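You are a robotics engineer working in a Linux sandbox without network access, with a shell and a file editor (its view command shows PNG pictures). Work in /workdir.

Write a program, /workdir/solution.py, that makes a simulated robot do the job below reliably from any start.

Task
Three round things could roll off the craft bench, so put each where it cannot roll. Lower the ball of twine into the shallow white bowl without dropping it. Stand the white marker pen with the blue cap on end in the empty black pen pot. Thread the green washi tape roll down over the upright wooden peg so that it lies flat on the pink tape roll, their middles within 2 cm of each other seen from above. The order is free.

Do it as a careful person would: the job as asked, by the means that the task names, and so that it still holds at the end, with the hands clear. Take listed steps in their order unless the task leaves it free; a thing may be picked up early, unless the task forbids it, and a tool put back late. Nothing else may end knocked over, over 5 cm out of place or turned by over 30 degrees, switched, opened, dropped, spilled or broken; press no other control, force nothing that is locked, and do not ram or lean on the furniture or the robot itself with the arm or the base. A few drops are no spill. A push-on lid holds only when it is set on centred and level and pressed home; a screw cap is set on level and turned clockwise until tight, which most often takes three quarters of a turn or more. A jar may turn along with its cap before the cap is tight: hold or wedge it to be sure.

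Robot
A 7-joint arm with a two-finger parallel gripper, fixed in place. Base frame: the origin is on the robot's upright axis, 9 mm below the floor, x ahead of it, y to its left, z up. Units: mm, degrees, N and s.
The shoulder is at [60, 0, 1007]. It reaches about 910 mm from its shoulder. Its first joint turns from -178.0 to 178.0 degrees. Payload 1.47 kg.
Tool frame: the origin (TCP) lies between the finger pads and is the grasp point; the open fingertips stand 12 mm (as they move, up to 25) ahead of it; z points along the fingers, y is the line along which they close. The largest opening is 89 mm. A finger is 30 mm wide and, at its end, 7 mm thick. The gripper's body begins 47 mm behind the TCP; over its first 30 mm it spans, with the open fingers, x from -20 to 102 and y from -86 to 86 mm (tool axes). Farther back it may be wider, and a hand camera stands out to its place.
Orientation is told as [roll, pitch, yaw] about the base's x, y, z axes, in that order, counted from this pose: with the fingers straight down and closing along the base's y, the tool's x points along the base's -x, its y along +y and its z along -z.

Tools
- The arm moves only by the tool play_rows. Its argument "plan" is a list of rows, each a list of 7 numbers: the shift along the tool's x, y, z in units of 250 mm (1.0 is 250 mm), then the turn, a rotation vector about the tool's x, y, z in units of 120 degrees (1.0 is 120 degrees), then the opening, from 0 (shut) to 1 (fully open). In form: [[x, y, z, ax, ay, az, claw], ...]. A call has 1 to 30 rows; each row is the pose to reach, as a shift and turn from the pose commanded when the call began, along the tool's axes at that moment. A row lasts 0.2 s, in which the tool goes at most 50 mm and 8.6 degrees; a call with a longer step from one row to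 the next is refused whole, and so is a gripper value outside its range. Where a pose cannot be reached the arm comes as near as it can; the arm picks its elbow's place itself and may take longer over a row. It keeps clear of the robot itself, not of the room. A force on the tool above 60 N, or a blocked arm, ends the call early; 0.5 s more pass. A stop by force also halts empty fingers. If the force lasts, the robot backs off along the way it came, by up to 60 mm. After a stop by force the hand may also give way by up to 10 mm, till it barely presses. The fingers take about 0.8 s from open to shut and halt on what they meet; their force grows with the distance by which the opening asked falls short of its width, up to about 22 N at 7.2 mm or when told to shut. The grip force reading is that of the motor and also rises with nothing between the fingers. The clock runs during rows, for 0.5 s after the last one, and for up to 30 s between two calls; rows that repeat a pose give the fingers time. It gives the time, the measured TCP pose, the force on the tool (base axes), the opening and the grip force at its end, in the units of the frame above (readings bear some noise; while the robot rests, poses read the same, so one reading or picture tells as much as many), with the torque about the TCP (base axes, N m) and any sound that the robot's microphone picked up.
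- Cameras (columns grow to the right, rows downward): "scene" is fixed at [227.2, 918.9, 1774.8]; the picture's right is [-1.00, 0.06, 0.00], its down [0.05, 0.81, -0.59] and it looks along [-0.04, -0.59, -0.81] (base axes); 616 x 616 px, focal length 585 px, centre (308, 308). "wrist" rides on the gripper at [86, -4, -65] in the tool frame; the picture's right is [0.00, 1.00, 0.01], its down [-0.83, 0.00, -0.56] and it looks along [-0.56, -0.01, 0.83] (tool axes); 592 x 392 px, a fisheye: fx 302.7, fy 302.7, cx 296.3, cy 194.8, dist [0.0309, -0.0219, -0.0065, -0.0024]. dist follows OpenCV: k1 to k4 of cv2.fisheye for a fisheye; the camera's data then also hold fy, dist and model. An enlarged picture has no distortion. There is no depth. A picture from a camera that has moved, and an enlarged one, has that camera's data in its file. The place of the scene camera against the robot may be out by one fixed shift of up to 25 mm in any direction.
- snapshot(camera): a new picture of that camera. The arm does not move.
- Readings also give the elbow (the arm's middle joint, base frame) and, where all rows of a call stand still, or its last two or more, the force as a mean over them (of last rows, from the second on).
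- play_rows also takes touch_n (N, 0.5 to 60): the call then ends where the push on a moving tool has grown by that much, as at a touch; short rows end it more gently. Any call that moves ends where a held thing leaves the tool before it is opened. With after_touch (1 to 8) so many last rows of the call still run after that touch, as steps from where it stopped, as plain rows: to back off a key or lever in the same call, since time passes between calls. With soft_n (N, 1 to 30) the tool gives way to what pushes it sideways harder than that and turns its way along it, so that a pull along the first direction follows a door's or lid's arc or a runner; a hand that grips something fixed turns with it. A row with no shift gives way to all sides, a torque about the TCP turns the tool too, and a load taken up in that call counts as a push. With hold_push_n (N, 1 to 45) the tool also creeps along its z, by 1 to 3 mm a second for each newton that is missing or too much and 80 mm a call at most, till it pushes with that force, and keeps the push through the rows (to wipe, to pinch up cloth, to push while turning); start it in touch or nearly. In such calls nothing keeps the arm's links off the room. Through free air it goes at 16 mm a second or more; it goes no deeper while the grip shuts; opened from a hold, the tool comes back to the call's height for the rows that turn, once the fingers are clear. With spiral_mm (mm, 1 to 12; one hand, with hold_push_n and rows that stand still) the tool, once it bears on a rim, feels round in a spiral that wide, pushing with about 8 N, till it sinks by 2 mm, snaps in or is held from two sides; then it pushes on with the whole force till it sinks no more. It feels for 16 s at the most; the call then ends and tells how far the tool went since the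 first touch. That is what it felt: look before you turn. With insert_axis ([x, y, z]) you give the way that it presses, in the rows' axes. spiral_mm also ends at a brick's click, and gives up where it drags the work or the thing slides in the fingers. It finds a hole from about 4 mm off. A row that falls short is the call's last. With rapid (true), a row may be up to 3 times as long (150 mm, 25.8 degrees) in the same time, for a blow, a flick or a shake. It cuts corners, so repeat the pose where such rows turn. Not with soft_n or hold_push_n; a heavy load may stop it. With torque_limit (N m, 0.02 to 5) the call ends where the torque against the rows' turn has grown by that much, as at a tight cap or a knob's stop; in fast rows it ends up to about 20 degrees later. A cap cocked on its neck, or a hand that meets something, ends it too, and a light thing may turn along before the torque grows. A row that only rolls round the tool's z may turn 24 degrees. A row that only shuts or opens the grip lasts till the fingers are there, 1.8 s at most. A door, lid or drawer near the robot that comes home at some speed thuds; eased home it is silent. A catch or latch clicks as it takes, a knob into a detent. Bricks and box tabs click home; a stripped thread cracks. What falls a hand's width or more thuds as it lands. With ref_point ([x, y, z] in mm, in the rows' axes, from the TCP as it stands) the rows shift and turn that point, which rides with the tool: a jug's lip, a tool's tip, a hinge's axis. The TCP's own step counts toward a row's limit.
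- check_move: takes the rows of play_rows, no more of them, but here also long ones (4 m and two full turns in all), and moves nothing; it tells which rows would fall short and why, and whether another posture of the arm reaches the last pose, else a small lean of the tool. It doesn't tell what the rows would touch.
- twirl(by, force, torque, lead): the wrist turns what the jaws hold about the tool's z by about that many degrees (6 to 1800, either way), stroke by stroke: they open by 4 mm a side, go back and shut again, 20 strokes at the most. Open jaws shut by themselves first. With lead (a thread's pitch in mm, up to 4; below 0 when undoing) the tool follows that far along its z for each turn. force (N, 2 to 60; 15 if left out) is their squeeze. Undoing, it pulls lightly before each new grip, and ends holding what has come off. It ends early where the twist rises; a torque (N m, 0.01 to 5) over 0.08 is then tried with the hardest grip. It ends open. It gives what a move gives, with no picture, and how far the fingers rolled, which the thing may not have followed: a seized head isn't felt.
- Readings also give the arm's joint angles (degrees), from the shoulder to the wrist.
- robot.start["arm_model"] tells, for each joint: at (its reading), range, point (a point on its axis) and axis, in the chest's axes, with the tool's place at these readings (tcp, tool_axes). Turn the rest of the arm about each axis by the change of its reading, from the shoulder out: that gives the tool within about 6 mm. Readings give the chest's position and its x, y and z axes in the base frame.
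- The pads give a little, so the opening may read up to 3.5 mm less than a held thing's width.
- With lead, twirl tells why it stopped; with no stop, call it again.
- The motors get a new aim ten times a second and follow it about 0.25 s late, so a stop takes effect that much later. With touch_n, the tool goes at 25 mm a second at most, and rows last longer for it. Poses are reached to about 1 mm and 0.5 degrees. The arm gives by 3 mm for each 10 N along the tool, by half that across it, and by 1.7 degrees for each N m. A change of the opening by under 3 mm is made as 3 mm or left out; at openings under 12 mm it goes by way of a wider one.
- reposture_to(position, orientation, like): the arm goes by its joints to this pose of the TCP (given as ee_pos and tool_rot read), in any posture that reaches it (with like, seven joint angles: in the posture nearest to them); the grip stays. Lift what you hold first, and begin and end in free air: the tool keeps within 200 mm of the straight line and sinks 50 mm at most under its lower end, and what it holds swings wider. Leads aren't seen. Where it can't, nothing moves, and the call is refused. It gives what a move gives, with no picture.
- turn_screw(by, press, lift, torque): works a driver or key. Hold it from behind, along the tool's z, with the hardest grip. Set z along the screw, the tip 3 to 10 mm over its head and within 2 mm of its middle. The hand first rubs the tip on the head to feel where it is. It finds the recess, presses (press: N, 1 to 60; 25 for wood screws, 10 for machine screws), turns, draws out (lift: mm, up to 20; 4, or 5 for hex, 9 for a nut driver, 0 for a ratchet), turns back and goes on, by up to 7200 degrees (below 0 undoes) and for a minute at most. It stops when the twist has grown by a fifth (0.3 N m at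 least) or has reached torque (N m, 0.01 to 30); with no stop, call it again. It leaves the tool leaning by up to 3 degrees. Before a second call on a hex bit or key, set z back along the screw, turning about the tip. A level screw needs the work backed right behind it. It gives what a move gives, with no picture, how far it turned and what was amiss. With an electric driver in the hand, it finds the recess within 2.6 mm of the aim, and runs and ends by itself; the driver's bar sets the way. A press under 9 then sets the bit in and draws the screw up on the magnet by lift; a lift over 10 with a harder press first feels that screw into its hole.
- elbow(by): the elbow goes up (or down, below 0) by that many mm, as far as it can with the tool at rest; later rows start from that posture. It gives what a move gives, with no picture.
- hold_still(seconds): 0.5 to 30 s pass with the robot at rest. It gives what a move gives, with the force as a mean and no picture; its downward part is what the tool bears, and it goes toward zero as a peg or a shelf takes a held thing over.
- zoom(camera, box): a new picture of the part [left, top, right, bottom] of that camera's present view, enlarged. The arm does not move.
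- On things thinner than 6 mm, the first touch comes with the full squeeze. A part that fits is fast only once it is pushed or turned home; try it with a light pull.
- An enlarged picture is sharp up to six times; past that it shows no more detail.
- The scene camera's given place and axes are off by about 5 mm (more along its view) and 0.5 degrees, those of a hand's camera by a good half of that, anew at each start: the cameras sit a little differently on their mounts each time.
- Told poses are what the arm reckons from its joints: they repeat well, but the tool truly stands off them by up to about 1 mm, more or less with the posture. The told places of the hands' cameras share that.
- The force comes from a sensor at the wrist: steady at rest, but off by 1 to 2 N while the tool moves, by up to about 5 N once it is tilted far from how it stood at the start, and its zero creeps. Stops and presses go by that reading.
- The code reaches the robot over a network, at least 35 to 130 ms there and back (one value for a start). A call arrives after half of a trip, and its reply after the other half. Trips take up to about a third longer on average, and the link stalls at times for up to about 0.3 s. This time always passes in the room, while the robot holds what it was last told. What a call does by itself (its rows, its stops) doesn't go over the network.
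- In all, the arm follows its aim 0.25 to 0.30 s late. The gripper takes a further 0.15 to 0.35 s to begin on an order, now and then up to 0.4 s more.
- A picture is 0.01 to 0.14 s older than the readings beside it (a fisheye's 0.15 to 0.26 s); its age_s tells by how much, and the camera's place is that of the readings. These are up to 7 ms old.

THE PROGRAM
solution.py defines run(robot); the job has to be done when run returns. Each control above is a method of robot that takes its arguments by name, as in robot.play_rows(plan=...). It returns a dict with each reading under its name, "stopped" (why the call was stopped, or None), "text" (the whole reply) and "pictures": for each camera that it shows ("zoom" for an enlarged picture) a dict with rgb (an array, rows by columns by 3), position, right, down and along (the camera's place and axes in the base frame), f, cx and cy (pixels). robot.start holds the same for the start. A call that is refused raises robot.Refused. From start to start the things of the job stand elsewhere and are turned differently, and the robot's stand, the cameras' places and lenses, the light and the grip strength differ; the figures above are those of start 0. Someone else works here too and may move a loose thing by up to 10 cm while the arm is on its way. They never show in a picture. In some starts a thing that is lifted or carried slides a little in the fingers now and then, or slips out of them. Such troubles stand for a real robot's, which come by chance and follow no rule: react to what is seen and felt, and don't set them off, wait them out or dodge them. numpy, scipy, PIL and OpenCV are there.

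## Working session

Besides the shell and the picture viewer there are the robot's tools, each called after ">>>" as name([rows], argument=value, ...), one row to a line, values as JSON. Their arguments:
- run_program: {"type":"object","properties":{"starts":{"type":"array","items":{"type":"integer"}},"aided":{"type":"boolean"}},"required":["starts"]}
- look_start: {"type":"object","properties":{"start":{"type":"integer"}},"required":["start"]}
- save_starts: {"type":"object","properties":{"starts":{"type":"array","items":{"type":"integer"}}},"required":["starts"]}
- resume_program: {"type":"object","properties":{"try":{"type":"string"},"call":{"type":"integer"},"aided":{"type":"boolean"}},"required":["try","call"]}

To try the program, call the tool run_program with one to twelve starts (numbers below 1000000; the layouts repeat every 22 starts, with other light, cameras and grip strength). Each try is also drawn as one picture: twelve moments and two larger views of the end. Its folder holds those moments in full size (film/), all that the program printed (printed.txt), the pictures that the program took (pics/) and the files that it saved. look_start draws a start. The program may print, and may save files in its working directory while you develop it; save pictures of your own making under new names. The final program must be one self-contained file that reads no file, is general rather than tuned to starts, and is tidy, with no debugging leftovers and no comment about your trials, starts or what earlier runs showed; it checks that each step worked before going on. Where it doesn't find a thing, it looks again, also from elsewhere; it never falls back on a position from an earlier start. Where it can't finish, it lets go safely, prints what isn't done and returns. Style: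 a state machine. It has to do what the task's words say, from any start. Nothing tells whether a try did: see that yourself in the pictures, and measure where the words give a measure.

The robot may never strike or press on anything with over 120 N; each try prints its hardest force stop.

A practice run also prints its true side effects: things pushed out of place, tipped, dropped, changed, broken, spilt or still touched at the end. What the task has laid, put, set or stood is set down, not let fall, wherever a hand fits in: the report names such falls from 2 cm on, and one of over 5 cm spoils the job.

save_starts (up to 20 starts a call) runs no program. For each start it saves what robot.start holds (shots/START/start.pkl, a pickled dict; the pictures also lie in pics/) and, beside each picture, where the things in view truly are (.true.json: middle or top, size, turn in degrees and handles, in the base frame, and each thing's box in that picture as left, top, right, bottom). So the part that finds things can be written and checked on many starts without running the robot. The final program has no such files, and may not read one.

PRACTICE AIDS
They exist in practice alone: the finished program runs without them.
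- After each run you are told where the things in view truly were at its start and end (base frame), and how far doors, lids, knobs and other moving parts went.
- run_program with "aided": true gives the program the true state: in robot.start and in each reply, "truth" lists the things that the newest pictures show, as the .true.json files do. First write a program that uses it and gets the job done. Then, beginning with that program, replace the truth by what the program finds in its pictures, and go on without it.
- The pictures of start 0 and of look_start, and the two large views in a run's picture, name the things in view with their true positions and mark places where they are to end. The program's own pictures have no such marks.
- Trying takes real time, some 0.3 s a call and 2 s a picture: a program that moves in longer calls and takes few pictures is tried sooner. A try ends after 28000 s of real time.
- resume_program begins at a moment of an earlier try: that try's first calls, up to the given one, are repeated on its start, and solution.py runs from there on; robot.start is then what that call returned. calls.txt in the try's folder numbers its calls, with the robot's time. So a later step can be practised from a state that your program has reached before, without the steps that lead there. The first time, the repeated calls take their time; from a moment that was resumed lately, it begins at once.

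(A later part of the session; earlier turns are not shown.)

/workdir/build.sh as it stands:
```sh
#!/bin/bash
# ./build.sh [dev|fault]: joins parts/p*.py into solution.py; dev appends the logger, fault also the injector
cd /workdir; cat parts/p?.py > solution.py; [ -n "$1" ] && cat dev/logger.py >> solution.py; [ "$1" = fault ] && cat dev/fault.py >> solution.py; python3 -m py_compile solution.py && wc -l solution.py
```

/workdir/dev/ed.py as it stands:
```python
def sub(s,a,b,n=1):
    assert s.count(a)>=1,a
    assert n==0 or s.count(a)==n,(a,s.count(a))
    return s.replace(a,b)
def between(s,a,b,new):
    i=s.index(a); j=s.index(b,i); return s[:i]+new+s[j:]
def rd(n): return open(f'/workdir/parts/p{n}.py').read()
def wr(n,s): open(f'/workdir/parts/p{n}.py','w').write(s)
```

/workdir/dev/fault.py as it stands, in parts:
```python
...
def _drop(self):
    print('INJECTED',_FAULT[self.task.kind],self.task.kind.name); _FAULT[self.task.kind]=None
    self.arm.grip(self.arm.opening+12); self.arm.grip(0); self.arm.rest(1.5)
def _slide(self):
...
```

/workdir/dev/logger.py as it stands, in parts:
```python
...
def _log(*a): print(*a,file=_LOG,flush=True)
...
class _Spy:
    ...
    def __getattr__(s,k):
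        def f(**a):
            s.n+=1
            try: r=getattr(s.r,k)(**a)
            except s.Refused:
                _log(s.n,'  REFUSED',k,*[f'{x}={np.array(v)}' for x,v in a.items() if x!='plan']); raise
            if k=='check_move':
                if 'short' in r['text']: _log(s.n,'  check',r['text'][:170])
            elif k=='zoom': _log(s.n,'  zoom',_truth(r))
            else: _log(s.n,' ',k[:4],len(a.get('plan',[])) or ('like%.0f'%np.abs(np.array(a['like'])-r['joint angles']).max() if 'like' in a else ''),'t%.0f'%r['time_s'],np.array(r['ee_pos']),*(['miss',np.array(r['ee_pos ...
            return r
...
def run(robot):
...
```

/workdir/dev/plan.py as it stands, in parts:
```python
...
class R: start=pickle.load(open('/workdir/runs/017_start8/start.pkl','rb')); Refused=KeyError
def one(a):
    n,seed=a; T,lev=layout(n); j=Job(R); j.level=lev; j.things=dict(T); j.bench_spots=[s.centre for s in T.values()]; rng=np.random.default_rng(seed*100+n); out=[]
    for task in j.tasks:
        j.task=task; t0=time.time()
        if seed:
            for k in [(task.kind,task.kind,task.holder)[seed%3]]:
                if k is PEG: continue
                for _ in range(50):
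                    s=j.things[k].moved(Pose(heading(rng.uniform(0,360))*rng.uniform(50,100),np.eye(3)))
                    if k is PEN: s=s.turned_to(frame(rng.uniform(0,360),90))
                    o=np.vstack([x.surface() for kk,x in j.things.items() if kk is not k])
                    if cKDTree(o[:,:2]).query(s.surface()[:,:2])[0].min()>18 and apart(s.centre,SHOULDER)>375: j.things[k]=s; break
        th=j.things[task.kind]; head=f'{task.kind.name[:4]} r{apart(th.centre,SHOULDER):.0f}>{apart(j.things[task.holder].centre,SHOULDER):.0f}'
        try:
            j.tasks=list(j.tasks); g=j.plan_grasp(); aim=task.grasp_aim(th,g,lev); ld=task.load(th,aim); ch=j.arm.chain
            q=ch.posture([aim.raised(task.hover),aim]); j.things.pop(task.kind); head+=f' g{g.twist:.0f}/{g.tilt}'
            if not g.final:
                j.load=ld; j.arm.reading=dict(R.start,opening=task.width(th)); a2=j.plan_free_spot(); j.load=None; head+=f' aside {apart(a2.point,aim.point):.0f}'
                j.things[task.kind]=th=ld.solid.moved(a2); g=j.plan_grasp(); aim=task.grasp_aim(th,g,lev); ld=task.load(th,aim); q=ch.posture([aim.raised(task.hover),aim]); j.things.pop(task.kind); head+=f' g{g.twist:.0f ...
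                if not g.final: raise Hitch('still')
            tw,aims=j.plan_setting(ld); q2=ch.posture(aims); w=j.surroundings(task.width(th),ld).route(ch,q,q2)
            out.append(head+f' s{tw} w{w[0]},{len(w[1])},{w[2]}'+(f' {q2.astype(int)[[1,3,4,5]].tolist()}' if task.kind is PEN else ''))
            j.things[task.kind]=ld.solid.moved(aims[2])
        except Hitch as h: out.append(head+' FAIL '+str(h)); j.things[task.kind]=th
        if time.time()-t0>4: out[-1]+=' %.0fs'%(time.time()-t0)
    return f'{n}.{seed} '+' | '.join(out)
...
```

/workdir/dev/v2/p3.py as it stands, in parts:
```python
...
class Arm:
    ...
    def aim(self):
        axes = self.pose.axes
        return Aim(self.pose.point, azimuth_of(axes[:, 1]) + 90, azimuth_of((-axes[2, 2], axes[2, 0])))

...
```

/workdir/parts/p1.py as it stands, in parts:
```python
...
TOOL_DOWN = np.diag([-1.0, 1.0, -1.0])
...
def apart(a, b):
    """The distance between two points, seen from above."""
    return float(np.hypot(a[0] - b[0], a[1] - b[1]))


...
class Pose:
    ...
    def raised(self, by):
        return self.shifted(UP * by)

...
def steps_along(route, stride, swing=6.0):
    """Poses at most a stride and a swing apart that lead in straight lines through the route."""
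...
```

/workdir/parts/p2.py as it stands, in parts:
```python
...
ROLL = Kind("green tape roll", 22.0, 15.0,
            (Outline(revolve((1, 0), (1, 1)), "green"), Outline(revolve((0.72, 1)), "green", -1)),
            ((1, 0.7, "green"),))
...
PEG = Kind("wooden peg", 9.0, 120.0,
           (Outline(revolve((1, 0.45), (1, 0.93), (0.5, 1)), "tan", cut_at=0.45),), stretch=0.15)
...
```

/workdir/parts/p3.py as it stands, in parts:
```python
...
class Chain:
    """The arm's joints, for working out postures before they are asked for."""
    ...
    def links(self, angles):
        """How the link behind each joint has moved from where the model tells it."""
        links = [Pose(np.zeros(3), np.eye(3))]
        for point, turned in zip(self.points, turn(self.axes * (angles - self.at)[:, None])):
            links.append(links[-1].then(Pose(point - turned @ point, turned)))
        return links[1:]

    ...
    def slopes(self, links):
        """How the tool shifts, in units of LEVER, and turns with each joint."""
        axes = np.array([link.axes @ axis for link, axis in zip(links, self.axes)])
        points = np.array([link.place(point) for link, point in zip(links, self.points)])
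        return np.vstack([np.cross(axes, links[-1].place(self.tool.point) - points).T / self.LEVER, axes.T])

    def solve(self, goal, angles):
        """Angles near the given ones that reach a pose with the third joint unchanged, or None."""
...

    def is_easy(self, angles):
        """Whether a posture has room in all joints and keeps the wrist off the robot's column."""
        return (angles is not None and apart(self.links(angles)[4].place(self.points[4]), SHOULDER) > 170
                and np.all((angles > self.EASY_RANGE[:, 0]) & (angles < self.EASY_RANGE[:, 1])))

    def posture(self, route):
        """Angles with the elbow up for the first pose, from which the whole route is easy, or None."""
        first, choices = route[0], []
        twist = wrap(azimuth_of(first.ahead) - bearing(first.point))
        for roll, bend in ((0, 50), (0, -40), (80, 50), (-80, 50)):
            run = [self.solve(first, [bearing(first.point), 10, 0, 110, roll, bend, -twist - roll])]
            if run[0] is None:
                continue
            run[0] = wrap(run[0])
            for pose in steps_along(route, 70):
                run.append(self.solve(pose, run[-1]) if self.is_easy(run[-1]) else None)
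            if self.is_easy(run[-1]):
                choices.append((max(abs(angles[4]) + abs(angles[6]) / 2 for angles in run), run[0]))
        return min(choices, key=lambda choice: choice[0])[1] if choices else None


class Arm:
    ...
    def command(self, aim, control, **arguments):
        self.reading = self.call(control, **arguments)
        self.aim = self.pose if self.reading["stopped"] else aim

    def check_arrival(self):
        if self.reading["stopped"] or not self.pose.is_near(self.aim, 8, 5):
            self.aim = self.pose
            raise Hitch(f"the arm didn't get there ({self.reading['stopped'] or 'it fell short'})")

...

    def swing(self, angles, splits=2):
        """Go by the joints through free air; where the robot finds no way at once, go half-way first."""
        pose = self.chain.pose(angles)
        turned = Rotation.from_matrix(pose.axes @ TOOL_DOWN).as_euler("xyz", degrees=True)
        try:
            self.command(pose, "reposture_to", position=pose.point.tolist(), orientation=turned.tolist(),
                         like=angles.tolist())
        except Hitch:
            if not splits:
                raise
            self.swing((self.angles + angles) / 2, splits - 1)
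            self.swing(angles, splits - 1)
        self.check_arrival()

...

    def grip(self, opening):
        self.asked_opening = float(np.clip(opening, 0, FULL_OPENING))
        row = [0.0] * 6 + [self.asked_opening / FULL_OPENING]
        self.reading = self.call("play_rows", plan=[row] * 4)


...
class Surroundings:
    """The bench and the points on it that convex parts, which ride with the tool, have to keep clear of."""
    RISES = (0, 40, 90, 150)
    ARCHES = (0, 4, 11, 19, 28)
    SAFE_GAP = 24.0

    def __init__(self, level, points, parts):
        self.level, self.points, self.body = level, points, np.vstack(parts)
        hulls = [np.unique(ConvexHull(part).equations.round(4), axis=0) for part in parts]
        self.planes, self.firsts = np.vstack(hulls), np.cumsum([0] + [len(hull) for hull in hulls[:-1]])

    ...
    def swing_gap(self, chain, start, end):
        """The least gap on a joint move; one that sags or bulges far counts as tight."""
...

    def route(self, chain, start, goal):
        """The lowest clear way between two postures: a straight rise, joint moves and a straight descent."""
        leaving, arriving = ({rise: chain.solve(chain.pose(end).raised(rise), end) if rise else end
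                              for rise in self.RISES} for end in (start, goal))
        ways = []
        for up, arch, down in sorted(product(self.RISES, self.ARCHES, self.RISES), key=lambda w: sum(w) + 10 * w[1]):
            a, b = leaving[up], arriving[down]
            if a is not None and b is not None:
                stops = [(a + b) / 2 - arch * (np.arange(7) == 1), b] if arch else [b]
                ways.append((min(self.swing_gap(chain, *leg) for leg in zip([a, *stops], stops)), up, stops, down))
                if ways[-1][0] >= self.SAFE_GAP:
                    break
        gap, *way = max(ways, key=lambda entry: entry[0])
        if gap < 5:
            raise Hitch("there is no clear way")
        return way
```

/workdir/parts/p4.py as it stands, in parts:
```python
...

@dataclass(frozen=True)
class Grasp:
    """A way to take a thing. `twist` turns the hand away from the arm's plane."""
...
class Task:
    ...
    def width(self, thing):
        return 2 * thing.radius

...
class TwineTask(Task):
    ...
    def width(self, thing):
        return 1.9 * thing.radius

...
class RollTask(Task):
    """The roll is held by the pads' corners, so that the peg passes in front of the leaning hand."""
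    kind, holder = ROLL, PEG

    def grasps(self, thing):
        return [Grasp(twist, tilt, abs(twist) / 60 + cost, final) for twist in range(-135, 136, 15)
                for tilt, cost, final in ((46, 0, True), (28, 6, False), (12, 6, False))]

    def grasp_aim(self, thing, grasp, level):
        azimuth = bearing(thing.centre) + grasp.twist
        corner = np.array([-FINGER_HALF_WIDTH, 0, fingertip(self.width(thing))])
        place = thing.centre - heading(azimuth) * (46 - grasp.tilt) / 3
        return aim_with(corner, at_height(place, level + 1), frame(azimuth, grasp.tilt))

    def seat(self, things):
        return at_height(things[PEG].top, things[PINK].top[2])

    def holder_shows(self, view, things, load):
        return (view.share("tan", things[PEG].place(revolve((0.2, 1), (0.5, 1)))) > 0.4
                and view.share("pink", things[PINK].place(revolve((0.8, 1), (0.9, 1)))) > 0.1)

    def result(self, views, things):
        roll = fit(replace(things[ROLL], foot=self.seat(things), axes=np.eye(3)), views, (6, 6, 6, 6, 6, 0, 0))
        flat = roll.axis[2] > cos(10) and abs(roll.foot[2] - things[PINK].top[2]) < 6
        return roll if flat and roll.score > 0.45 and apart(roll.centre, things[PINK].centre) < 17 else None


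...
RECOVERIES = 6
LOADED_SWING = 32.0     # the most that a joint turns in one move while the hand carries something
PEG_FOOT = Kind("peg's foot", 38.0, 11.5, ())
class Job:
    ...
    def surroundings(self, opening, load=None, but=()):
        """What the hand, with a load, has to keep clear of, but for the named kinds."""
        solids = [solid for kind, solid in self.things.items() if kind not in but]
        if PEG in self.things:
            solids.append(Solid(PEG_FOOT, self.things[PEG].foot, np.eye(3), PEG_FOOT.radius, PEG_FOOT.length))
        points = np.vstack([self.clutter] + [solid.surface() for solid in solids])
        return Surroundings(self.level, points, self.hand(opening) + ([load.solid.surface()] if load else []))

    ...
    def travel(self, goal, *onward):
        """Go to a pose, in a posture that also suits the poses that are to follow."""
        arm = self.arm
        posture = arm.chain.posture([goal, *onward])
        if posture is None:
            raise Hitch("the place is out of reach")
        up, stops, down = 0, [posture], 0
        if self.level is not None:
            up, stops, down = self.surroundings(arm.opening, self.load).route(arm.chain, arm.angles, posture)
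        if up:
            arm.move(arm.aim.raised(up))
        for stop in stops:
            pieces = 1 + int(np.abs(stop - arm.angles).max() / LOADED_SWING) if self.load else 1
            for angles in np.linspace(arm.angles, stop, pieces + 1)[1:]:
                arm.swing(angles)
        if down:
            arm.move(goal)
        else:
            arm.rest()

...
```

```bash
cd /workdir && cat > /tmp/e.py <<'E'
exec(open('/workdir/dev/ed.py').read())
s=rd(3)
s=sub(s,'''    def is_easy(self, angles):
        """Whether a posture has room in all joints and keeps the wrist off the robot's column."""
        return (angles is not None and apart(''','''    def is_steady(self, angles):
        """Whether a posture is well away from the singular ones, in which the arm can't hold a pose."""
        return angles is not None and np.linalg.norm(self.slopes(self.links(angles)), -2) > 0.12

    def is_easy(self, angles):
        """Whether a posture is steady, has room in all joints and keeps the wrist off the robot's column."""
        return (self.is_steady(angles) and apart(''')
s=sub(s,'steps_along(route, 70)','steps_along(route, 45)')
s=between(s,'    def swing(self, angles, splits=2):','    def grip(self','''    def swing(self, angles, most, splits=4):
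        """Go by the joints through free air; a move that turns one too far, or is refused, is made in two."""
        pose, start = self.chain.pose(angles), self.angles
        turned = Rotation.from_matrix(pose.axes @ TOOL_DOWN).as_euler("xyz", degrees=True)
        if np.abs(angles - start).max() < most or not splits:
            try:
                self.command(pose, "reposture_to", position=pose.point.tolist(), orientation=turned.tolist(),
                             like=angles.tolist())
            except Hitch:
                if not splits:
                    raise
            else:
                self.check_arrival()
                return
        stops = [start + (angles - start) * share for share in (0.5, 0.4, 0.6, 0.3, 0.7, 0.2, 0.8)]
        self.swing(next(filter(self.chain.is_steady, stops), stops[-1]), most, splits - 1)
        self.swing(angles, most, splits - 1)

    def rest(self):
        self.command(self.aim, "hold_still", seconds=0.5)
        self.check_arrival()

''')
s=sub(s,'''        leaving, arriving = ({rise: chain.solve(chain.pose(end).raised(rise), end) if rise else end
                              for rise in self.RISES} for end in (start, goal))
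        ways = []
        for up, arch, down in sorted(product(self.RISES, self.ARCHES, self.RISES), key=lambda w: sum(w) + 10 * w[1]):
            a, b = leaving[up], arriving[down]
            if a is not None and b is not None:
                stops = [(a + b) / 2 - arch * (np.arange(7) == 1), b] if arch else [b]
''','''        leaving, arriving = self.postures_over(chain, start), self.postures_over(chain, goal)
        ways = []
        for up, arch, down in sorted(product(leaving, self.ARCHES, arriving), key=lambda w: sum(w) + 10 * w[1]):
            a, b = leaving[up], arriving[down]
            stops = [(a + b) / 2 - arch * (np.arange(7) == 1), b] if arch else [b]
            if chain.is_steady(stops[0]):
''')
s=sub(s,'''    def route(self, chain, start, goal):''','''    def postures_over(self, chain, angles):
        """The posture for each rise up to which the tool can go steadily in a straight line."""
        postures = {0: angles}
        for rise in range(10, max(self.RISES) + 1, 10):
            angles = chain.solve(chain.pose(postures[0]).raised(rise), angles)
            if not chain.is_steady(angles):
                break
            if rise in self.RISES:
                postures[rise] = angles
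        return postures

    def route(self, chain, start, goal):''')
s=sub(s,'RISES = (0, 40, 90, 150)','RISES = (40, 90, 150)')
wr(3,s)
s=rd(4)
s=sub(s,'    kind, holder = ROLL, PEG\n','    kind, holder = ROLL, PEG\n    least_gap = 4.0\n')
wr(4,s)
s=open('/workdir/dev/fault.py').read(); open('/workdir/dev/fault.py','w').write(s.replace('rest(1.5)','rest()'))
s=open('/workdir/dev/plan.py').read()
s=sub(s,"w=j.surroundings(task.width(th),ld).route(ch,q,q2)","su=j.surroundings(task.width(th),ld); w=su.route(ch,q,q2); gp=min(su.swing_gap(ch,*leg) for leg in zip([su.postures_over(ch,q)[w[0]],*w[1]],w[1])); head+=' TIGHT%.0f'%gp if gp<20 else ''")
open('/workdir/dev/plan.py','w').write(s)
E
python3 /tmp/e.py; python3 dev/plan.py "[0]" | sed -E 's/ball[^|]*\| //; s/gree //; s/mark //'
```

```text
0.0 r566>613 g-15/46 s-15 w0,1,0 | r469>744 g-160/-24 s-15 w0,1,0 [2, 112, -91, 12]
1.0 r616>659 g0/46 s-15 w0,2,150 | r543>708 g2/-15 s0 w40,1,40 [8, 133, 0, -36]
2.0 r579>647 g0/46 s15 w0,1,0 | r425>698 g-60/-24 s-15 w40,1,40 [-3, 121, -107, 13]
3.0 r495>632 g0/46 s15 w0,1,0 | r548>751 g-20/-15 s0 w40,2,40 [16, 123, 0, -35]
4.0 r506>624 g-15/46 s15 w0,1,0 | r472>618 g-21/-24 s-15 w90,2,40 [-7, 137, 76, -35]
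5.0 r549>613 g-15/46 s0 w0,1,0 | r455>684 g-52/-24 s-15 w40,2,0 [18, 136, 39, -45]
6.0 r616>664 g0/46 s-15 w0,1,150 | r582>740 g91/-24 s-15 w0,2,0 [3, 113, -100, 12]
7.0 r470>622 g-15/46 s15 w0,1,0 | r456>608 g-20/-24 s-30 w0,1,0 [-11, 145, -105, 39]
8.0 r574>606 g-15/46 s45 w0,1,0 | r403>447 g-92/-15 s-30 w150,1,40 [-37, 154, -94, 46]
9.0 r659>641 g0/46 s-15 w40,1,90 | r541>809 g14/-24 s0 w40,2,40 [30, 110, 0, -27]
10.0 r487>599 g30/46 s0 w0,1,0 | r508>711 g99/-24 s0 w0,1,40 [19, 133, 0, -38]
11.0 r529>664 g0/46 s15 w0,1,0 | r425>734 g-79/-24 s0 w0,2,0 [14, 127, 0, -27]
12.0 r598>615 g0/46 s15 w0,1,0 | r468>726 g-80/-24 s0 w90,1,40 [20, 129, 0, -36]
13.0 r726>655 g0/12 aside 214 g15/46 s15 w0,1,0 | r533>622 g-51/-24 s-30 w0,1,0 [-7, 142, -107, 39]
14.0 r499>596 g-15/46 s30 w0,1,0 | r443>536 g-91/-24 s-30 w0,1,40 [-27, 158, -99, 41]
15.0 r376>578 g-30/46 s15 w0,1,0 | r463>647 g-126/-24 s-15 w90,1,0 [-2, 134, 68, -35]
16.0 r541>627 g0/46 s0 w0,1,0 | r492>579 g142/-24 s-30 w0,1,0 [-13, 150, -108, 41]
17.0 r579>675 g-15/46 s-15 w0,1,0 | r536>727 g118/-24 s-15 w0,1,0 [1, 116, -104, 13]
18.0 r465>668 g30/46 s15 w0,1,0 | r539>813 g-164/-15 s0 w40,1,40 [37, 108, 0, -41]
19.0 r539>672 g-15/46 s-15 w0,1,0 | r674>731 g-85/-15 s0 w0,2,0 [6, 130, -4, -31]
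20.0 r654>652 g0/46 s0 w0,1,0 | r545>688 g-145/-24 s-30 w0,1,40 [8, 130, -113, 40]
21.0 r467>623 g-30/46 s15 w0,1,0 | r471>541 g144/-24 s-30 w0,1,0 [-23, 158, -103, 42]
```

```bash
cd /workdir && grep -E "^(1|3|18|19)\.0 " /tmp/plan.txt | sed 's/ball.*| mark//'; cat > /tmp/e.py <<'E'
exec(open('/workdir/dev/ed.py').read())
s=rd(4)
s=sub(s,'for twist in range(-135, 136, 15)','for twist in TWISTS',2)
s=sub(s,'''@dataclass(frozen=True)
class Grasp:''','''TWISTS = [0] + [side * twist for twist in range(30, 136, 15) for side in (-1, 1)]


@dataclass(frozen=True)
class Grasp:''')
s=between(s,'            pieces = 1 + int(','        if down:','''            arm.swing(stop, LOADED_SWING if self.load else np.inf)
''')
s=sub(s,'LOADED_SWING = 32.0','LOADED_SWING = 38.0')
wr(4,s)
s=open('/workdir/dev/plan.py').read()
s=sub(s,"            out.append(head+f' s{tw}","            head+=' S%.2f,%.2f'%(sg(ch,q,[aim.raised(task.hover),aim]),sg(ch,q2,aims))\n            out.append(head+f' s{tw}")
s=sub(s,"def one(a):","""def sg(ch,q,route):
    o=[]
    for p in [route[0]]+steps_along(route,15): q=ch.solve(p,q); o.append(np.linalg.norm(ch.slopes(ch.links(q)),-2))
    return min(o)
def one(a):""")
open('/workdir/dev/plan.py','w').write(s)
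E
python3 /tmp/e.py; python3 dev/plan.py "[0]" | sed -E 's/ball[^|]*\| //; s/gree //; s/mark //'
```

```text
1.0  r543>708 g2/-15 s0 w40,1,40 [8, 133, 0, -36]
3.0  r548>751 g-20/-15 s0 w40,2,40 [16, 123, 0, -35]
18.0  r539>813 g-164/-24 s0 w0,1,40 [32, 108, 0, -27]
19.0  r674>731 g-85/-15 s0 w0,2,40 [6, 130, -4, -31]
0.0 r566>613 g-30/46 S0.14,0.23 s-30 w0,2,150 | r469>744 g-160/-24 S0.21,0.28 s-30 w0,1,0 [1, 112, -83, 34]
1.0 r616>659 g0/46 S0.12,0.23 s-30 w0,2,0 | r543>708 g2/-15 S0.22,0.19 s0 w40,1,40 [8, 133, 0, -36]
2.0 r579>647 g0/46 S0.13,0.23 s30 w0,1,0 | r425>698 g-60/-24 S0.41,0.17 s-30 w40,2,0 [14, 109, 93, -48]
3.0 r495>632 g0/46 S0.14,0.23 s30 w0,1,0 | r548>751 g-20/-15 S0.23,0.21 s0 w40,2,40 [16, 123, 0, -35]
4.0 r506>624 g-30/46 S0.16,0.23 s-30 w40,1,0 | r472>618 g-21/-24 S0.29,0.30 s-30 w0,1,0 [-20, 138, -87, 36]
5.0 r549>613 g30/46 S0.17,0.12 s0 w0,1,0 | r455>684 g-52/-24 S0.38,0.30 s-30 w0,1,40 [5, 130, -110, 38]
6.0 r616>664 g0/46 S0.13,0.24 s30 w0,1,0 | r582>740 g91/-24 S0.33,0.28 s-30 w0,1,0 [2, 115, -87, 33]
7.0 r470>622 g-30/46 S0.19,0.13 s30 w0,2,0 | r456>608 g-20/-24 S0.34,0.31 s-30 w0,1,0 [-11, 145, -105, 39]
8.0 r574>606 g30/46 S0.14,0.33 s45 w0,2,40 | r403>447 g-92/-15 S0.45,0.34 s-30 w150,1,40 [-37, 154, -94, 46]
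9.0 r659>641 g0/46 S0.23,0.23 s-30 w90,2,0 | r541>809 g14/-24 S0.18,0.21 s0 w40,2,40 [30, 110, 0, -27]
10.0 r487>599 g30/46 S0.19,0.12 s0 w0,1,0 | r508>711 g99/-24 S0.39,0.23 s0 w0,1,40 [19, 133, 0, -38]
11.0 r529>664 g0/46 S0.17,0.23 s30 w0,1,0 | r425>734 g-79/-24 S0.43,0.16 s0 w0,2,0 [14, 127, 0, -27]
12.0 r598>615 g0/46 S0.24,0.13 s30 w40,1,0 | r468>726 g-80/-24 S0.41,0.23 s0 w90,1,40 [20, 129, 0, -36]
13.0 r726>655 g0/12 aside 214 g0/46 S0.25,0.22 s30 w0,1,0 | r533>622 g-51/-24 S0.29,0.31 s-30 w0,1,0 [-7, 142, -107, 39]
14.0 r499>596 g0/46 S0.23,0.13 s30 w0,1,0 | r443>536 g-91/-24 S0.41,0.30 s-30 w0,1,40 [-27, 158, -99, 41]
15.0 r376>578 g-30/46 S0.18,0.22 s30 w0,1,0 | r463>647 g-126/-24 S0.34,0.29 s-30 w0,1,40 [-13, 134, -90, 35]
16.0 r541>627 g0/46 S0.28,0.13 s0 w0,1,0 | r492>579 g142/-24 S0.18,0.32 s-30 w0,1,0 [-13, 150, -108, 41]
17.0 r579>675 g-30/46 S0.14,0.24 s30 w0,1,0 | r536>727 g118/-24 S0.39,0.14 s-30 w90,2,0 [19, 100, 95, -47]
18.0 r465>668 g30/46 S0.18,0.23 s30 w0,1,0 | r539>813 g-164/-15 S0.22,0.27 s0 w40,1,40 [37, 108, 0, -41]
19.0 r539>672 g-30/46 S0.15,0.24 s-30 w0,1,0 | r674>731 g-85/-15 S0.14,0.16 s0 w0,2,0 [6, 130, -4, -31]
20.0 r654>652 g0/46 S0.26,0.12 s0 w0,1,0 | r545>688 g-145/-24 S0.19,0.31 s-30 w0,1,40 [8, 130, -113, 40]
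21.0 r467>623 g-30/46 S0.19,0.13 s30 w40,1,0 | r471>541 g144/-24 S0.17,0.31 s-30 w0,1,0 [-23, 158, -103, 42]
```

```bash
cd /workdir && cat > /tmp/e.py <<'E'
exec(open('/workdir/dev/ed.py').read())
s=rd(3)
s=sub(s,'''                choices.append((max(abs(angles[4]) + abs(angles[6]) / 2 for angles in run), run[0]))
''','''                strain = max(abs(angles[4]) + abs(angles[6]) / 2 + 3 * max(0, -35 - angles[5]) for angles in run)
                choices.append((strain, run[0]))
''')
wr(3,s)
s=open('/workdir/dev/logger.py').read()
s=sub(s,"            if k=='check_move':","""            if 'joint angles' in r and k not in('check_move','zoom'):
                sg=np.linalg.norm(s.ch.slopes(s.ch.links(np.array(r['joint angles']))),-2)
                if sg<.11: _log('   SINGULAR %.3f'%sg,k)
            if k=='check_move':""")
s=sub(s,"s.n=0;","s.n=0; s.ch=Chain(r.start);")
open('/workdir/dev/logger.py','w').write(s)
E
python3 /tmp/e.py; ./build.sh dev; python3 dev/plan.py "range(0,16)" > /tmp/plan.txt; grep FAIL /tmp/plan.txt | sed -E 's/^(\S+) .*(ball|gree|mark)( r[0-9>]+[^|]*FAIL[^|]*).*/\1 \2\3/' | cut -c1-110; grep -c aside /tmp/plan.txt; grep -o "TIGHT[0-9]*" /tmp/plan.txt | paste -s; grep -oE " [0-9]+s( |$)" /tmp/plan.txt | paste -s
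```

```text
1614 solution.py
13.7 gree r716>655 FAIL there is no clear way to take the green tape roll 
21.7 mark r568>541 FAIL there is no clear way to take the marker pen
17.8 ball r496>825 FAIL there is no clear way to take the ball of twine 24s 
9
TIGHT8
 4s 	 4s 	 4s 	 16s 	 5s 	 4s 	 4s 	 4s 	 4s 	 4s 	 24s multiprocessing.pool.RemoteTraceback: 
"""
Traceback (most recent call last):
  File "/workdir/dev/plan.py", line 42, in one
    head+=' S%.2f,%.2f'%(sg(ch,q,[aim.raised(task.hover),aim]),sg(ch,q2,aims))
                                                               ~~^^^^^^^^^^^^
  File "/workdir/dev/plan.py", line 19, in sg
    for p in [route[0]]+steps_along(route,15): q=ch.solve(p,q); o.append(np.linalg.norm(ch.slopes(ch.links(q)),-2))
                                                                                                  ~~~~~~~~^^^
  File "<string>", line 639, in links
TypeError: unsupported operand type(s) for -: 'NoneType' and 'float'
"""

The above exception was the direct cause of the following exception:

Traceback (most recent call last):
  File "/workdir/dev/plan.py", line 52, in <module>
    for l in p.imap(one,[(n,s) for s in seeds for n in range(22)]): print(l)
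             ~~~~~~^^^^^^^^^^^^^^^^^^^^^^^^^^^^^^^^^^^^^^^^^^^^^^^
TypeError: unsupported operand type(s) for -: 'NoneType' and 'float'
```

>>> run_program(starts=[56], aided=true)

```text
start 56: the program ran to its end; ended at 229 s after 169 calls; force stops 0; side effects: none; picture: runs/023_start56/film.png
truly, at the start (base frame, mm): ball of twine middle [582.0, 297.0, 768.0], turned 1.0 degrees; bead dish middle [685.0, 64.0, 753.0], turned -157.0 degrees; marker pen middle [286.0, 412.0, 745.0], turned -19.0 degrees; pen pot middle [242.0, 707.0, 783.0], turned -23.0 degrees; washi tape roll middle [493.0, 417.0, 743.0], turned 176.0 degrees; washi tape roll middle [426.0, 501.0, 754.0], turned 119.0 degrees; tape peg stand middle [428.0, 497.0, 791.0], turned -31.0 degrees; blue blending brush middle [694.0, 241.0, 773.0], turned -44.0 degrees; end of the washi roll middle [673.0, 326.0, 743.0], turned -49.0 degrees; washi tape roll middle [680.0, 351.0, 743.0], turned -49.0 degrees; red blending brush middle [725.0, 180.0, 773.0], turned -43.0 degrees
truly, at the end (base frame, mm): ball of twine middle [682.0, 66.0, 775.0], turned -33.0 degrees; bead dish middle [683.0, 66.0, 753.0], turned -158.0 degrees; marker pen middle [244.0, 708.0, 804.0], turned 50.0 degrees; pen pot middle [242.0, 707.0, 783.0], turned -23.0 degrees; washi tape roll middle [428.0, 497.0, 768.0], turned 81.0 degrees; washi tape roll middle [426.0, 501.0, 754.0], turned 119.0 degrees; red blending brush middle [725.0, 180.0, 773.0], turned -43.0 degrees; blue blending brush middle [694.0, 241.0, 773.0], turned -44.0 degrees; green card middle [868.0, 168.0, 736.0], turned -52.0 degrees; folded card front middle [966.0, 54.0, 762.0], turned to 31.0 degrees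 (shut 0.0, open 180.0); folded card middle [971.0, 48.0, 736.0], turned -47.0 degrees; end of the washi roll middle [673.0, 326.0, 743.0], turned -49.0 degrees; green blending brush middle [842.0, 286.0, 773.0], turned -77.0 degrees; washi tape roll middle [680.0, 351.0, 743.0], turned -49.0 degrees
truly, parts that move: folded card front turns from 0 (shut) to 180 (open) degrees: 31 at the start, 31 to 31 on the way, 31 at the end; blue ink pad lid turns from 0 (shut) to 178 (open) degrees: -0 at the start, -0 to -0 on the way, -0 at the end; red ink pad lid turns from 0 (shut) to 178 (open) degrees: -0 at the start, -0 to -0 on the way, -0 at the end; die press crank turns from 0 (shut) to 360 (open) degrees: 0 at the start, 0 to 0 on the way, 0 at the end; tape runner cover turns from 0 (shut) to 150 (open) degrees: 0 at the start, 0 to 0 on the way, 0 at the end
ball of twine: in its place
green tape roll: in its place
marker pen: in its place
```

>>> run_program(starts=[1001,1003,1004,1005,1006,1007,1008,1009,1010,1011,1012])

```text
start 1001: the program ran to its end; ended at 234 s after 182 calls; force stops 0; side effects: none; picture: runs/024_start1001/film.png
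truly, at the start (base frame, mm): ball of twine middle [591.0, 300.0, 826.0], turned -76.0 degrees; bead dish middle [729.0, 102.0, 809.0], turned 152.0 degrees; marker pen middle [412.0, 235.0, 799.0], turned -45.0 degrees; pen pot middle [326.0, 685.0, 838.0], turned -169.0 degrees; washi tape roll middle [260.0, 491.0, 798.0], turned -13.0 degrees; washi tape roll middle [422.0, 557.0, 810.0], turned 15.0 degrees; tape peg stand middle [426.0, 556.0, 849.0], turned -39.0 degrees
truly, at the end (base frame, mm): ball of twine middle [726.0, 103.0, 833.0], turned -107.0 degrees; bead dish middle [727.0, 102.0, 809.0], turned 152.0 degrees; marker pen middle [320.0, 691.0, 859.0], turned -124.0 degrees; pen pot middle [326.0, 685.0, 838.0], turned -169.0 degrees; washi tape roll middle [425.0, 555.0, 825.0], turned 6.0 degrees; washi tape roll middle [422.0, 558.0, 810.0], turned 15.0 degrees; red blending brush middle [815.0, 230.0, 831.0], turned -46.0 degrees; blue blending brush middle [735.0, 269.0, 831.0], turned -14.0 degrees; green card middle [888.0, 158.0, 791.0], turned -55.0 degrees; folded card front middle [992.0, 28.0, 820.0], turned to 31.0 degrees (shut 0.0, open 180.0); folded card middle [997.0, 22.0, 791.0], turned -50.0 degrees; green blending brush middle [809.0, 329.0, 831.0], turned -23.0 degrees; end of the washi roll middle [682.0, 341.0, 798.0], turned -52.0 degrees; washi tape roll middle [690.0, 367.0, 798.0], turned -52.0 degrees
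truly, parts that move: folded card front turns from 0 (shut) to 180 (open) degrees: 31 at the start, 31 to 31 on the way, 31 at the end; red ink pad lid turns from 0 (shut) to 178 (open) degrees: -0 at the start, -0 to -0 on the way, -0 at the end; blue ink pad lid turns from 0 (shut) to 178 (open) degrees: -0 at the start, -0 to -0 on the way, -0 at the end
APPROACH: the ball of twine is no longer where it was
ball of twine: in its place
green tape roll: in its place
marker pen: in its place

start 1003: the program ran to its end; ended at 269 s after 202 calls; force stops 0; side effects: none; picture: runs/024_start1003/film.png
truly, at the start (base frame, mm): ball of twine middle [566.0, 234.0, 758.0], turned 147.0 degrees; bead dish middle [685.0, 155.0, 743.0], turned 64.0 degrees; marker pen middle [424.0, 392.0, 736.0], turned -4.0 degrees; pen pot middle [289.0, 581.0, 776.0], turned 10.0 degrees; washi tape roll middle [430.0, 628.0, 734.0], turned 101.0 degrees; washi tape roll middle [437.0, 544.0, 746.0], turned -28.0 degrees; tape peg stand middle [436.0, 538.0, 785.0], turned -48.0 degrees
truly, at the end (base frame, mm): ball of twine middle [683.0, 156.0, 764.0], turned 76.0 degrees; bead dish middle [685.0, 155.0, 743.0], turned 64.0 degrees; marker pen middle [293.0, 587.0, 799.0], turned 41.0 degrees; pen pot middle [289.0, 581.0, 776.0], turned 10.0 degrees; washi tape roll middle [436.0, 538.0, 760.0], turned 97.0 degrees; washi tape roll middle [438.0, 544.0, 746.0], turned -28.0 degrees; blue blending brush middle [737.0, 261.0, 764.0], turned -101.0 degrees; red blending brush middle [811.0, 241.0, 764.0], turned -37.0 degrees; green card middle [881.0, 202.0, 728.0], turned -54.0 degrees; end of the washi roll middle [689.0, 366.0,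 735.0], turned -51.0 degrees; folded card front middle [977.0, 85.0, 754.0], turned to 31.0 degrees (shut 0.0, open 180.0); washi tape roll middle [696.0, 390.0, 734.0], turned -51.0 degrees; folded card middle [982.0, 79.0, 728.0], turned -49.0 degrees; green blending brush middle [857.0, 366.0, 764.0], turned -8.0 degrees
truly, parts that move: folded card front turns from 0 (shut) to 180 (open) degrees: 31 at the start, 31 to 31 on the way, 31 at the end; blue ink pad lid turns from 0 (shut) to 178 (open) degrees: -0 at the start, -0 to -0 on the way, -0 at the end; red ink pad lid turns from 0 (shut) to 178 (open) degrees: -0 at the start, -0 to -0 on the way, -0 at the end
ball of twine: in its place
green tape roll: in its place
marker pen: in its place

start 1004: the program ran to its end; ended at 235 s after 184 calls; force stops 0; side effects: none; picture: runs/024_start1004/film.png
truly, at the start (base frame, mm): ball of twine middle [654.0, 165.0, 789.0], turned 115.0 degrees; bead dish middle [749.0, 68.0, 774.0], turned -49.0 degrees; marker pen middle [326.0, 356.0, 766.0], turned -38.0 degrees; pen pot middle [206.0, 518.0, 803.0], turned 46.0 degrees; washi tape roll middle [452.0, 313.0, 765.0], turned -78.0 degrees; washi tape roll middle [341.0, 525.0, 777.0], turned -177.0 degrees
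truly, at the end (base frame, mm): ball of twine middle [748.0, 65.0, 796.0], turned 95.0 degrees; bead dish middle [748.0, 65.0, 774.0], turned -52.0 degrees; marker pen middle [204.0, 523.0, 824.0], turned -140.0 degrees; pen pot middle [206.0, 518.0, 803.0], turned 46.0 degrees; washi tape roll middle [346.0, 525.0, 792.0], turned -25.0 degrees; washi tape roll middle [341.0, 525.0, 777.0], turned -177.0 degrees; red blending brush middle [747.0, 229.0, 796.0], turned 15.0 degrees; folded card front middle [940.0, 93.0, 785.0], turned to 31.0 degrees (shut 0.0, open 180.0); folded card middle [943.0, 86.0, 758.0], turned -65.0 degrees; blue blending brush middle [708.0, 303.0, 796.0], turned -81.0 degrees; green card middle [844.0, 248.0, 758.0], turned -44.0 degrees; green blending brush middle [780.0, 321.0, 796.0], turned -45.0 degrees
truly, parts that move: folded card front turns from 0 (shut) to 180 (open) degrees: 31 at the start, 31 to 31 on the way, 31 at the end; blue ink pad lid turns from 0 (shut) to 178 (open) degrees: -0 at the start, -0 to -0 on the way, -0 at the end; red ink pad lid turns from 0 (shut) to 178 (open) degrees: -0 at the start, -0 to -0 on the way, -0 at the end
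TAKE: the ball of twine isn't between the fingers
ball of twine: in its place
green tape roll: in its place
marker pen: in its place

start 1005: the program ran to its end; ended at 222 s after 163 calls; force stops 0; side effects: none; picture: runs/024_start1005/film.png
truly, at the start (base frame, mm): ball of twine middle [592.0, 225.0, 861.0], turned -11.0 degrees; bead dish middle [525.0, 53.0, 844.0], turned -150.0 degrees; marker pen middle [424.0, 283.0, 835.0], turned -87.0 degrees; pen pot middle [159.0, 640.0, 875.0], turned 54.0 degrees; washi tape roll middle [276.0, 307.0, 834.0], turned -74.0 degrees; washi tape roll middle [384.0, 481.0, 846.0], turned -106.0 degrees
truly, at the end (base frame, mm): ball of twine middle [523.0, 54.0, 868.0], turned -27.0 degrees; bead dish middle [524.0, 54.0, 844.0], turned -150.0 degrees; marker pen middle [157.0, 640.0, 898.0], turned 96.0 degrees; pen pot middle [159.0, 640.0, 875.0], turned 54.0 degrees; washi tape roll middle [384.0, 480.0, 862.0], turned -18.0 degrees; washi tape roll middle [378.0, 475.0, 846.0], turned -100.0 degrees; blue blending brush middle [724.0, 172.0, 867.0], turned -77.0 degrees; end of the washi roll middle [657.0, 286.0, 834.0], turned -50.0 degrees
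truly, parts that move: blue ink pad lid turns from 0 (shut) to 178 (open) degrees: -0 at the start, -0 to -0 on the way, -0 at the end; red ink pad lid turns from 0 (shut) to 178 (open) degrees: -0 at the start, -0 to -0 on the way, -0 at the end
ball of twine: in its place
green tape roll: in its place
marker pen: in its place

start 1006: the program ran to its end; ended at 227 s after 160 calls; force stops 0; side effects: none; picture: runs/024_start1006/film.png
truly, at the start (base frame, mm): ball of twine middle [473.0, 483.0, 746.0], turned 64.0 degrees; bead dish middle [632.0, 146.0, 732.0], turned 102.0 degrees; marker pen middle [410.0, 356.0, 725.0], turned -172.0 degrees; pen pot middle [128.0, 581.0, 764.0], turned 128.0 degrees; washi tape roll middle [277.0, 503.0, 723.0], turned 21.0 degrees; washi tape roll middle [347.0, 568.0, 734.0], turned -138.0 degrees; tape peg stand middle [346.0, 565.0, 775.0], turned -27.0 degrees
truly, at the end (base frame, mm): ball of twine middle [630.0, 146.0, 752.0], turned 28.0 degrees; bead dish middle [630.0, 147.0, 732.0], turned 102.0 degrees; marker pen middle [124.0, 587.0, 786.0], turned 57.0 degrees; pen pot middle [128.0, 581.0, 764.0], turned 128.0 degrees; washi tape roll middle [346.0, 565.0, 748.0], turned 18.0 degrees; washi tape roll middle [347.0, 568.0, 734.0], turned -138.0 degrees; red blending brush middle [697.0, 281.0, 752.0], turned -46.0 degrees; green card middle [841.0, 290.0, 716.0], turned -44.0 degrees; end of the washi roll middle [627.0, 418.0, 723.0], turned -41.0 degrees; blue blending brush middle [741.0, 401.0, 752.0], turned -27.0 degrees; folded card front middle [954.0, 191.0, 742.0], turned to 31.0 degrees (shut 0.0, open 180.0)
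truly, parts that move: folded card front turns from 0 (shut) to 180 (open) degrees: 31 at the start, 31 to 31 on the way, 31 at the end; blue ink pad lid turns from 0 (shut) to 178 (open) degrees: -0 at the start, -0 to -0 on the way, -0 at the end; red ink pad lid turns from 0 (shut) to 178 (open) degrees: -0 at the start, -0 to -0 on the way, -0 at the end
ball of twine: in its place
green tape roll: in its place
marker pen: in its place

start 1007: the program ran to its end; ended at 233 s after 175 calls; force stops 0; side effects: none; picture: runs/024_start1007/film.png
truly, at the start (base frame, mm): ball of twine middle [383.0, 380.0, 874.0], turned -40.0 degrees; bead dish middle [797.0, 72.0, 856.0], turned 86.0 degrees; marker pen middle [207.0, 520.0, 845.0], turned -168.0 degrees; pen pot middle [24.0, 730.0, 886.0], turned -20.0 degrees; washi tape roll middle [534.0, 337.0, 844.0], turned 44.0 degrees; washi tape roll middle [328.0, 627.0, 857.0], turned 154.0 degrees
truly, at the end (base frame, mm): ball of twine middle [795.0, 72.0, 881.0], turned -84.0 degrees; bead dish middle [795.0, 72.0, 856.0], turned 86.0 degrees; marker pen middle [20.0, 733.0, 908.0], turned 115.0 degrees; pen pot middle [24.0, 730.0, 886.0], turned -20.0 degrees; washi tape roll middle [329.0, 623.0, 873.0], turned 75.0 degrees; washi tape roll middle [328.0, 627.0, 857.0], turned 154.0 degrees; red blending brush middle [733.0, 329.0, 879.0], turned -23.0 degrees; folded card front middle [1028.0, 187.0, 867.0], turned to 31.0 degrees (shut 0.0, open 180.0); green card middle [897.0, 302.0, 837.0], turned -44.0 degrees; folded card middle [1035.0, 182.0, 837.0], turned -39.0 degrees; green blending brush middle [788.0, 377.0, 879.0], turned -50.0 degrees
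truly, parts that move: folded card front turns from 0 (shut) to 180 (open) degrees: 31 at the start, 31 to 31 on the way, 31 at the end; blue ink pad lid turns from 0 (shut) to 178 (open) degrees: -0 at the start, -0 to -0 on the way, -0 at the end; red ink pad lid turns from 0 (shut) to 178 (open) degrees: -0 at the start, -0 to -0 on the way, -0 at the end
ball of twine: in its place
green tape roll: in its place
marker pen: in its place

start 1008: the program ran to its end; ended at 271 s after 202 calls; force stops 0; side effects: none; picture: runs/024_start1008/film.png
truly, at the start (base frame, mm): ball of twine middle [474.0, 485.0, 787.0], turned 160.0 degrees; bead dish middle [695.0, 177.0, 772.0], turned -21.0 degrees; marker pen middle [285.0, 493.0, 763.0], turned 81.0 degrees; pen pot middle [-7.0, 815.0, 800.0], turned -71.0 degrees; washi tape roll middle [323.0, 386.0, 762.0], turned 154.0 degrees; washi tape roll middle [282.0, 635.0, 774.0], turned 28.0 degrees; tape peg stand middle [286.0, 632.0, 812.0], turned -49.0 degrees
truly, at the end (base frame, mm): ball of twine middle [692.0, 176.0, 793.0], turned 126.0 degrees; bead dish middle [692.0, 176.0, 772.0], turned -20.0 degrees; marker pen middle [-9.0, 814.0, 821.0], turned -154.0 degrees; pen pot middle [-7.0, 815.0, 800.0], turned -71.0 degrees; washi tape roll middle [286.0, 632.0, 788.0], turned 94.0 degrees; washi tape roll middle [282.0, 635.0, 774.0], turned 28.0 degrees; red blending brush middle [697.0, 354.0, 794.0], turned -18.0 degrees; folded card front middle [934.0, 251.0, 783.0], turned to 31.0 degrees (shut 0.0, open 180.0); green card middle [813.0, 354.0, 755.0], turned -43.0 degrees; folded card middle [940.0, 246.0, 755.0], turned -38.0 degrees; green blending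 brush middle [754.0, 441.0, 794.0], turned -70.0 degrees; blue blending brush middle [669.0, 469.0, 794.0], turned 8.0 degrees
truly, parts that move: folded card front turns from 0 (shut) to 180 (open) degrees: 31 at the start, 31 to 31 on the way, 31 at the end; blue ink pad lid turns from 0 (shut) to 178 (open) degrees: -0 at the start, -0 to -0 on the way, -0 at the end; red ink pad lid turns from 0 (shut) to 178 (open) degrees: -0 at the start, -0 to -0 on the way, -0 at the end; die press cover plate turns from 0 (shut) to 112 (open) degrees: -0 at the start, -0 to -0 on the way, -0 at the end; die press carriage slides from 0 (shut) to 254 (open) mm: 0 at the start, 0 to 0 on the way, 0 at the end; die press crank turns from 0 (shut) to 360 (open) degrees: 0 at the start, 0 to 0 on the way, 0 at the end
ball of twine: in its place
green tape roll: in its place
marker pen: in its place

start 1009: the program ran to its end; ended at 224 s after 166 calls; force stops 0; side effects: none; picture: runs/024_start1009/film.png
truly, at the start (base frame, mm): ball of twine middle [548.0, 250.0, 864.0], turned -161.0 degrees; bead dish middle [709.0, 120.0, 846.0], turned 70.0 degrees; marker pen middle [564.0, 447.0, 836.0], turned -43.0 degrees; pen pot middle [307.0, 690.0, 877.0], turned -179.0 degrees; washi tape roll middle [269.0, 498.0, 835.0], turned 20.0 degrees; washi tape roll middle [383.0, 594.0, 848.0], turned -73.0 degrees; tape peg stand middle [385.0, 590.0, 894.0], turned -59.0 degrees
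truly, at the end (base frame, mm): ball of twine middle [707.0, 119.0, 871.0], turned -178.0 degrees; bead dish middle [708.0, 119.0, 846.0], turned 70.0 degrees; marker pen middle [305.0, 690.0, 900.0], turned 34.0 degrees; pen pot middle [307.0, 690.0, 877.0], turned -179.0 degrees; washi tape roll middle [385.0, 589.0, 864.0], turned 73.0 degrees; washi tape roll middle [383.0, 594.0, 848.0], turned -73.0 degrees; red blending brush middle [807.0, 274.0, 868.0], turned 1.0 degrees; blue blending brush middle [745.0, 355.0, 868.0], turned -55.0 degrees; green card middle [926.0, 251.0, 827.0], turned -47.0 degrees; end of the washi roll middle [689.0, 409.0, 835.0], turned -44.0 degrees
truly, parts that move: folded card front turns from 0 (shut) to 180 (open) degrees: 31 at the start, 31 to 31 on the way, 31 at the end; blue ink pad lid turns from 0 (shut) to 178 (open) degrees: -0 at the start, -0 to -0 on the way, -0 at the end; red ink pad lid turns from 0 (shut) to 178 (open) degrees: -0 at the start, -0 to -0 on the way, -0 at the end
ball of twine: in its place
green tape roll: in its place
marker pen: in its place

start 1010: the program ran to its end; ended at 252 s after 201 calls; force stops 0; side effects: none; picture: runs/024_start1010/film.png
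truly, at the start (base frame, mm): ball of twine middle [611.0, 140.0, 751.0], turned -30.0 degrees; bead dish middle [760.0, 26.0, 735.0], turned -76.0 degrees; marker pen middle [460.0, 371.0, 725.0], turned -102.0 degrees; pen pot middle [263.0, 659.0, 760.0], turned -57.0 degrees; washi tape roll middle [568.0, 413.0, 725.0], turned -71.0 degrees; washi tape roll middle [437.0, 537.0, 736.0], turned 30.0 degrees
truly, at the end (base frame, mm): ball of twine middle [756.0, 27.0, 758.0], turned -43.0 degrees; bead dish middle [757.0, 27.0, 735.0], turned -77.0 degrees; marker pen middle [262.0, 660.0, 779.0], turned 66.0 degrees; pen pot middle [263.0, 659.0, 760.0], turned -57.0 degrees; washi tape roll middle [438.0, 532.0, 750.0], turned -56.0 degrees; washi tape roll middle [437.0, 537.0, 736.0], turned 30.0 degrees; folded card front middle [1001.0, 112.0, 744.0], turned to 31.0 degrees (shut 0.0, open 180.0); green card middle [900.0, 222.0, 718.0], turned -50.0 degrees; blue blending brush middle [751.0, 306.0, 754.0], turned -53.0 degrees; folded card middle [1006.0, 106.0, 718.0], turned -45.0 degrees; red blending brush middle [850.0, 297.0, 754.0], turned -102.0 degrees
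truly, parts that move: folded card front turns from 0 (shut) to 180 (open) degrees: 31 at the start, 31 to 31 on the way, 31 at the end; blue ink pad lid turns from 0 (shut) to 178 (open) degrees: -0 at the start, -0 to -0 on the way, -0 at the end; red ink pad lid turns from 0 (shut) to 178 (open) degrees: -0 at the start, -0 to -0 on the way, -0 at the end; tape runner roller turns from 0 (shut) to 360 (open) degrees: -0 at the start, -0 to -0 on the way, -0 at the end; tape runner cover turns from 0 (shut) to 150 (open) degrees: 0 at the start, 0 to 0 on the way, 0 at the end
SURVEY: reposture_to was refused: it found no way there; nothing moved
APPROACH: the marker pen is no longer where it was
ball of twine: in its place
green tape roll: in its place
marker pen: in its place

start 1011: the program ran to its end; ended at 254 s after 189 calls; force stops 0; side effects: none; picture: runs/024_start1011/film.png
truly, at the start (base frame, mm): ball of twine middle [394.0, 349.0, 770.0], turned -159.0 degrees; bead dish middle [690.0, 98.0, 755.0], turned -168.0 degrees; marker pen middle [205.0, 449.0, 747.0], turned -144.0 degrees; pen pot middle [76.0, 542.0, 784.0], turned 66.0 degrees; washi tape roll middle [311.0, 394.0, 746.0], turned -32.0 degrees; washi tape roll middle [262.0, 591.0, 757.0], turned 153.0 degrees; red blending brush middle [619.0, 317.0, 776.0], turned -45.0 degrees; blue blending brush middle [609.0, 404.0, 776.0], turned -23.0 degrees; end of the washi roll middle [548.0, 461.0, 746.0], turned -39.0 degrees; washi tape roll middle [551.0, 487.0, 746.0], turned -39.0 degrees
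truly, at the end (base frame, mm): ball of twine middle [687.0, 97.0, 776.0], turned 169.0 degrees; bead dish middle [689.0, 97.0, 755.0], turned -168.0 degrees; marker pen middle [78.0, 545.0, 805.0], turned 61.0 degrees; pen pot middle [76.0, 542.0, 784.0], turned 66.0 degrees; washi tape roll middle [266.0, 588.0, 771.0], turned 41.0 degrees; washi tape roll middle [262.0, 591.0, 757.0], turned 153.0 degrees; red blending brush middle [619.0, 317.0, 776.0], turned -45.0 degrees; folded card front middle [892.0, 236.0, 766.0], turned to 31.0 degrees (shut 0.0, open 180.0); folded card middle [898.0, 232.0, 739.0], turned -37.0 degrees; green card middle [772.0, 335.0, 739.0], turned -42.0 degrees; blue blending brush middle [609.0, 404.0, 776.0], turned -23.0 degrees
truly, parts that move: folded card front turns from 0 (shut) to 180 (open) degrees: 31 at the start, 31 to 31 on the way, 31 at the end; blue ink pad lid turns from 0 (shut) to 178 (open) degrees: -0 at the start, -0 to -0 on the way, -0 at the end; red ink pad lid turns from 0 (shut) to 178 (open) degrees: -0 at the start, -0 to -0 on the way, -0 at the end
APPROACH: the ball of twine is no longer where it was
ball of twine: in its place
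green tape roll: in its place
marker pen: in its place

start 1012: the program ran to its end; ended at 243 s after 168 calls; force stops 0; side effects: none; picture: runs/024_start1012/film.png
truly, at the start (base frame, mm): ball of twine middle [441.0, 136.0, 883.0], turned -29.0 degrees; bead dish middle [579.0, 25.0, 865.0], turned -130.0 degrees; marker pen middle [322.0, 389.0, 856.0], turned 76.0 degrees; pen pot middle [142.0, 738.0, 900.0], turned 123.0 degrees; washi tape roll middle [567.0, 248.0, 854.0], turned -116.0 degrees; washi tape roll middle [351.0, 541.0, 866.0], turned 3.0 degrees; tape peg stand middle [349.0, 539.0, 907.0], turned -51.0 degrees
truly, at the end (base frame, mm): ball of twine middle [578.0, 24.0, 890.0], turned -47.0 degrees; bead dish middle [579.0, 24.0, 865.0], turned -130.0 degrees; marker pen middle [139.0, 739.0, 925.0], turned 49.0 degrees; pen pot middle [142.0, 738.0, 900.0], turned 123.0 degrees; washi tape roll middle [349.0, 539.0, 882.0], turned -80.0 degrees; washi tape roll middle [351.0, 541.0, 866.0], turned 3.0 degrees; red blending brush middle [736.0, 172.0, 888.0], turned -60.0 degrees; blue blending brush middle [666.0, 237.0, 888.0], turned 6.0 degrees
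truly, parts that move: folded card front turns from 0 (shut) to 180 (open) degrees: 31 at the start, 31 to 31 on the way, 31 at the end; blue ink pad lid turns from 0 (shut) to 178 (open) degrees: -0 at the start, -0 to -0 on the way, -0 at the end; red ink pad lid turns from 0 (shut) to 178 (open) degrees: -0 at the start, -0 to -0 on the way, -0 at the end
ball of twine: in its place
green tape roll: in its place
marker pen: in its place
```

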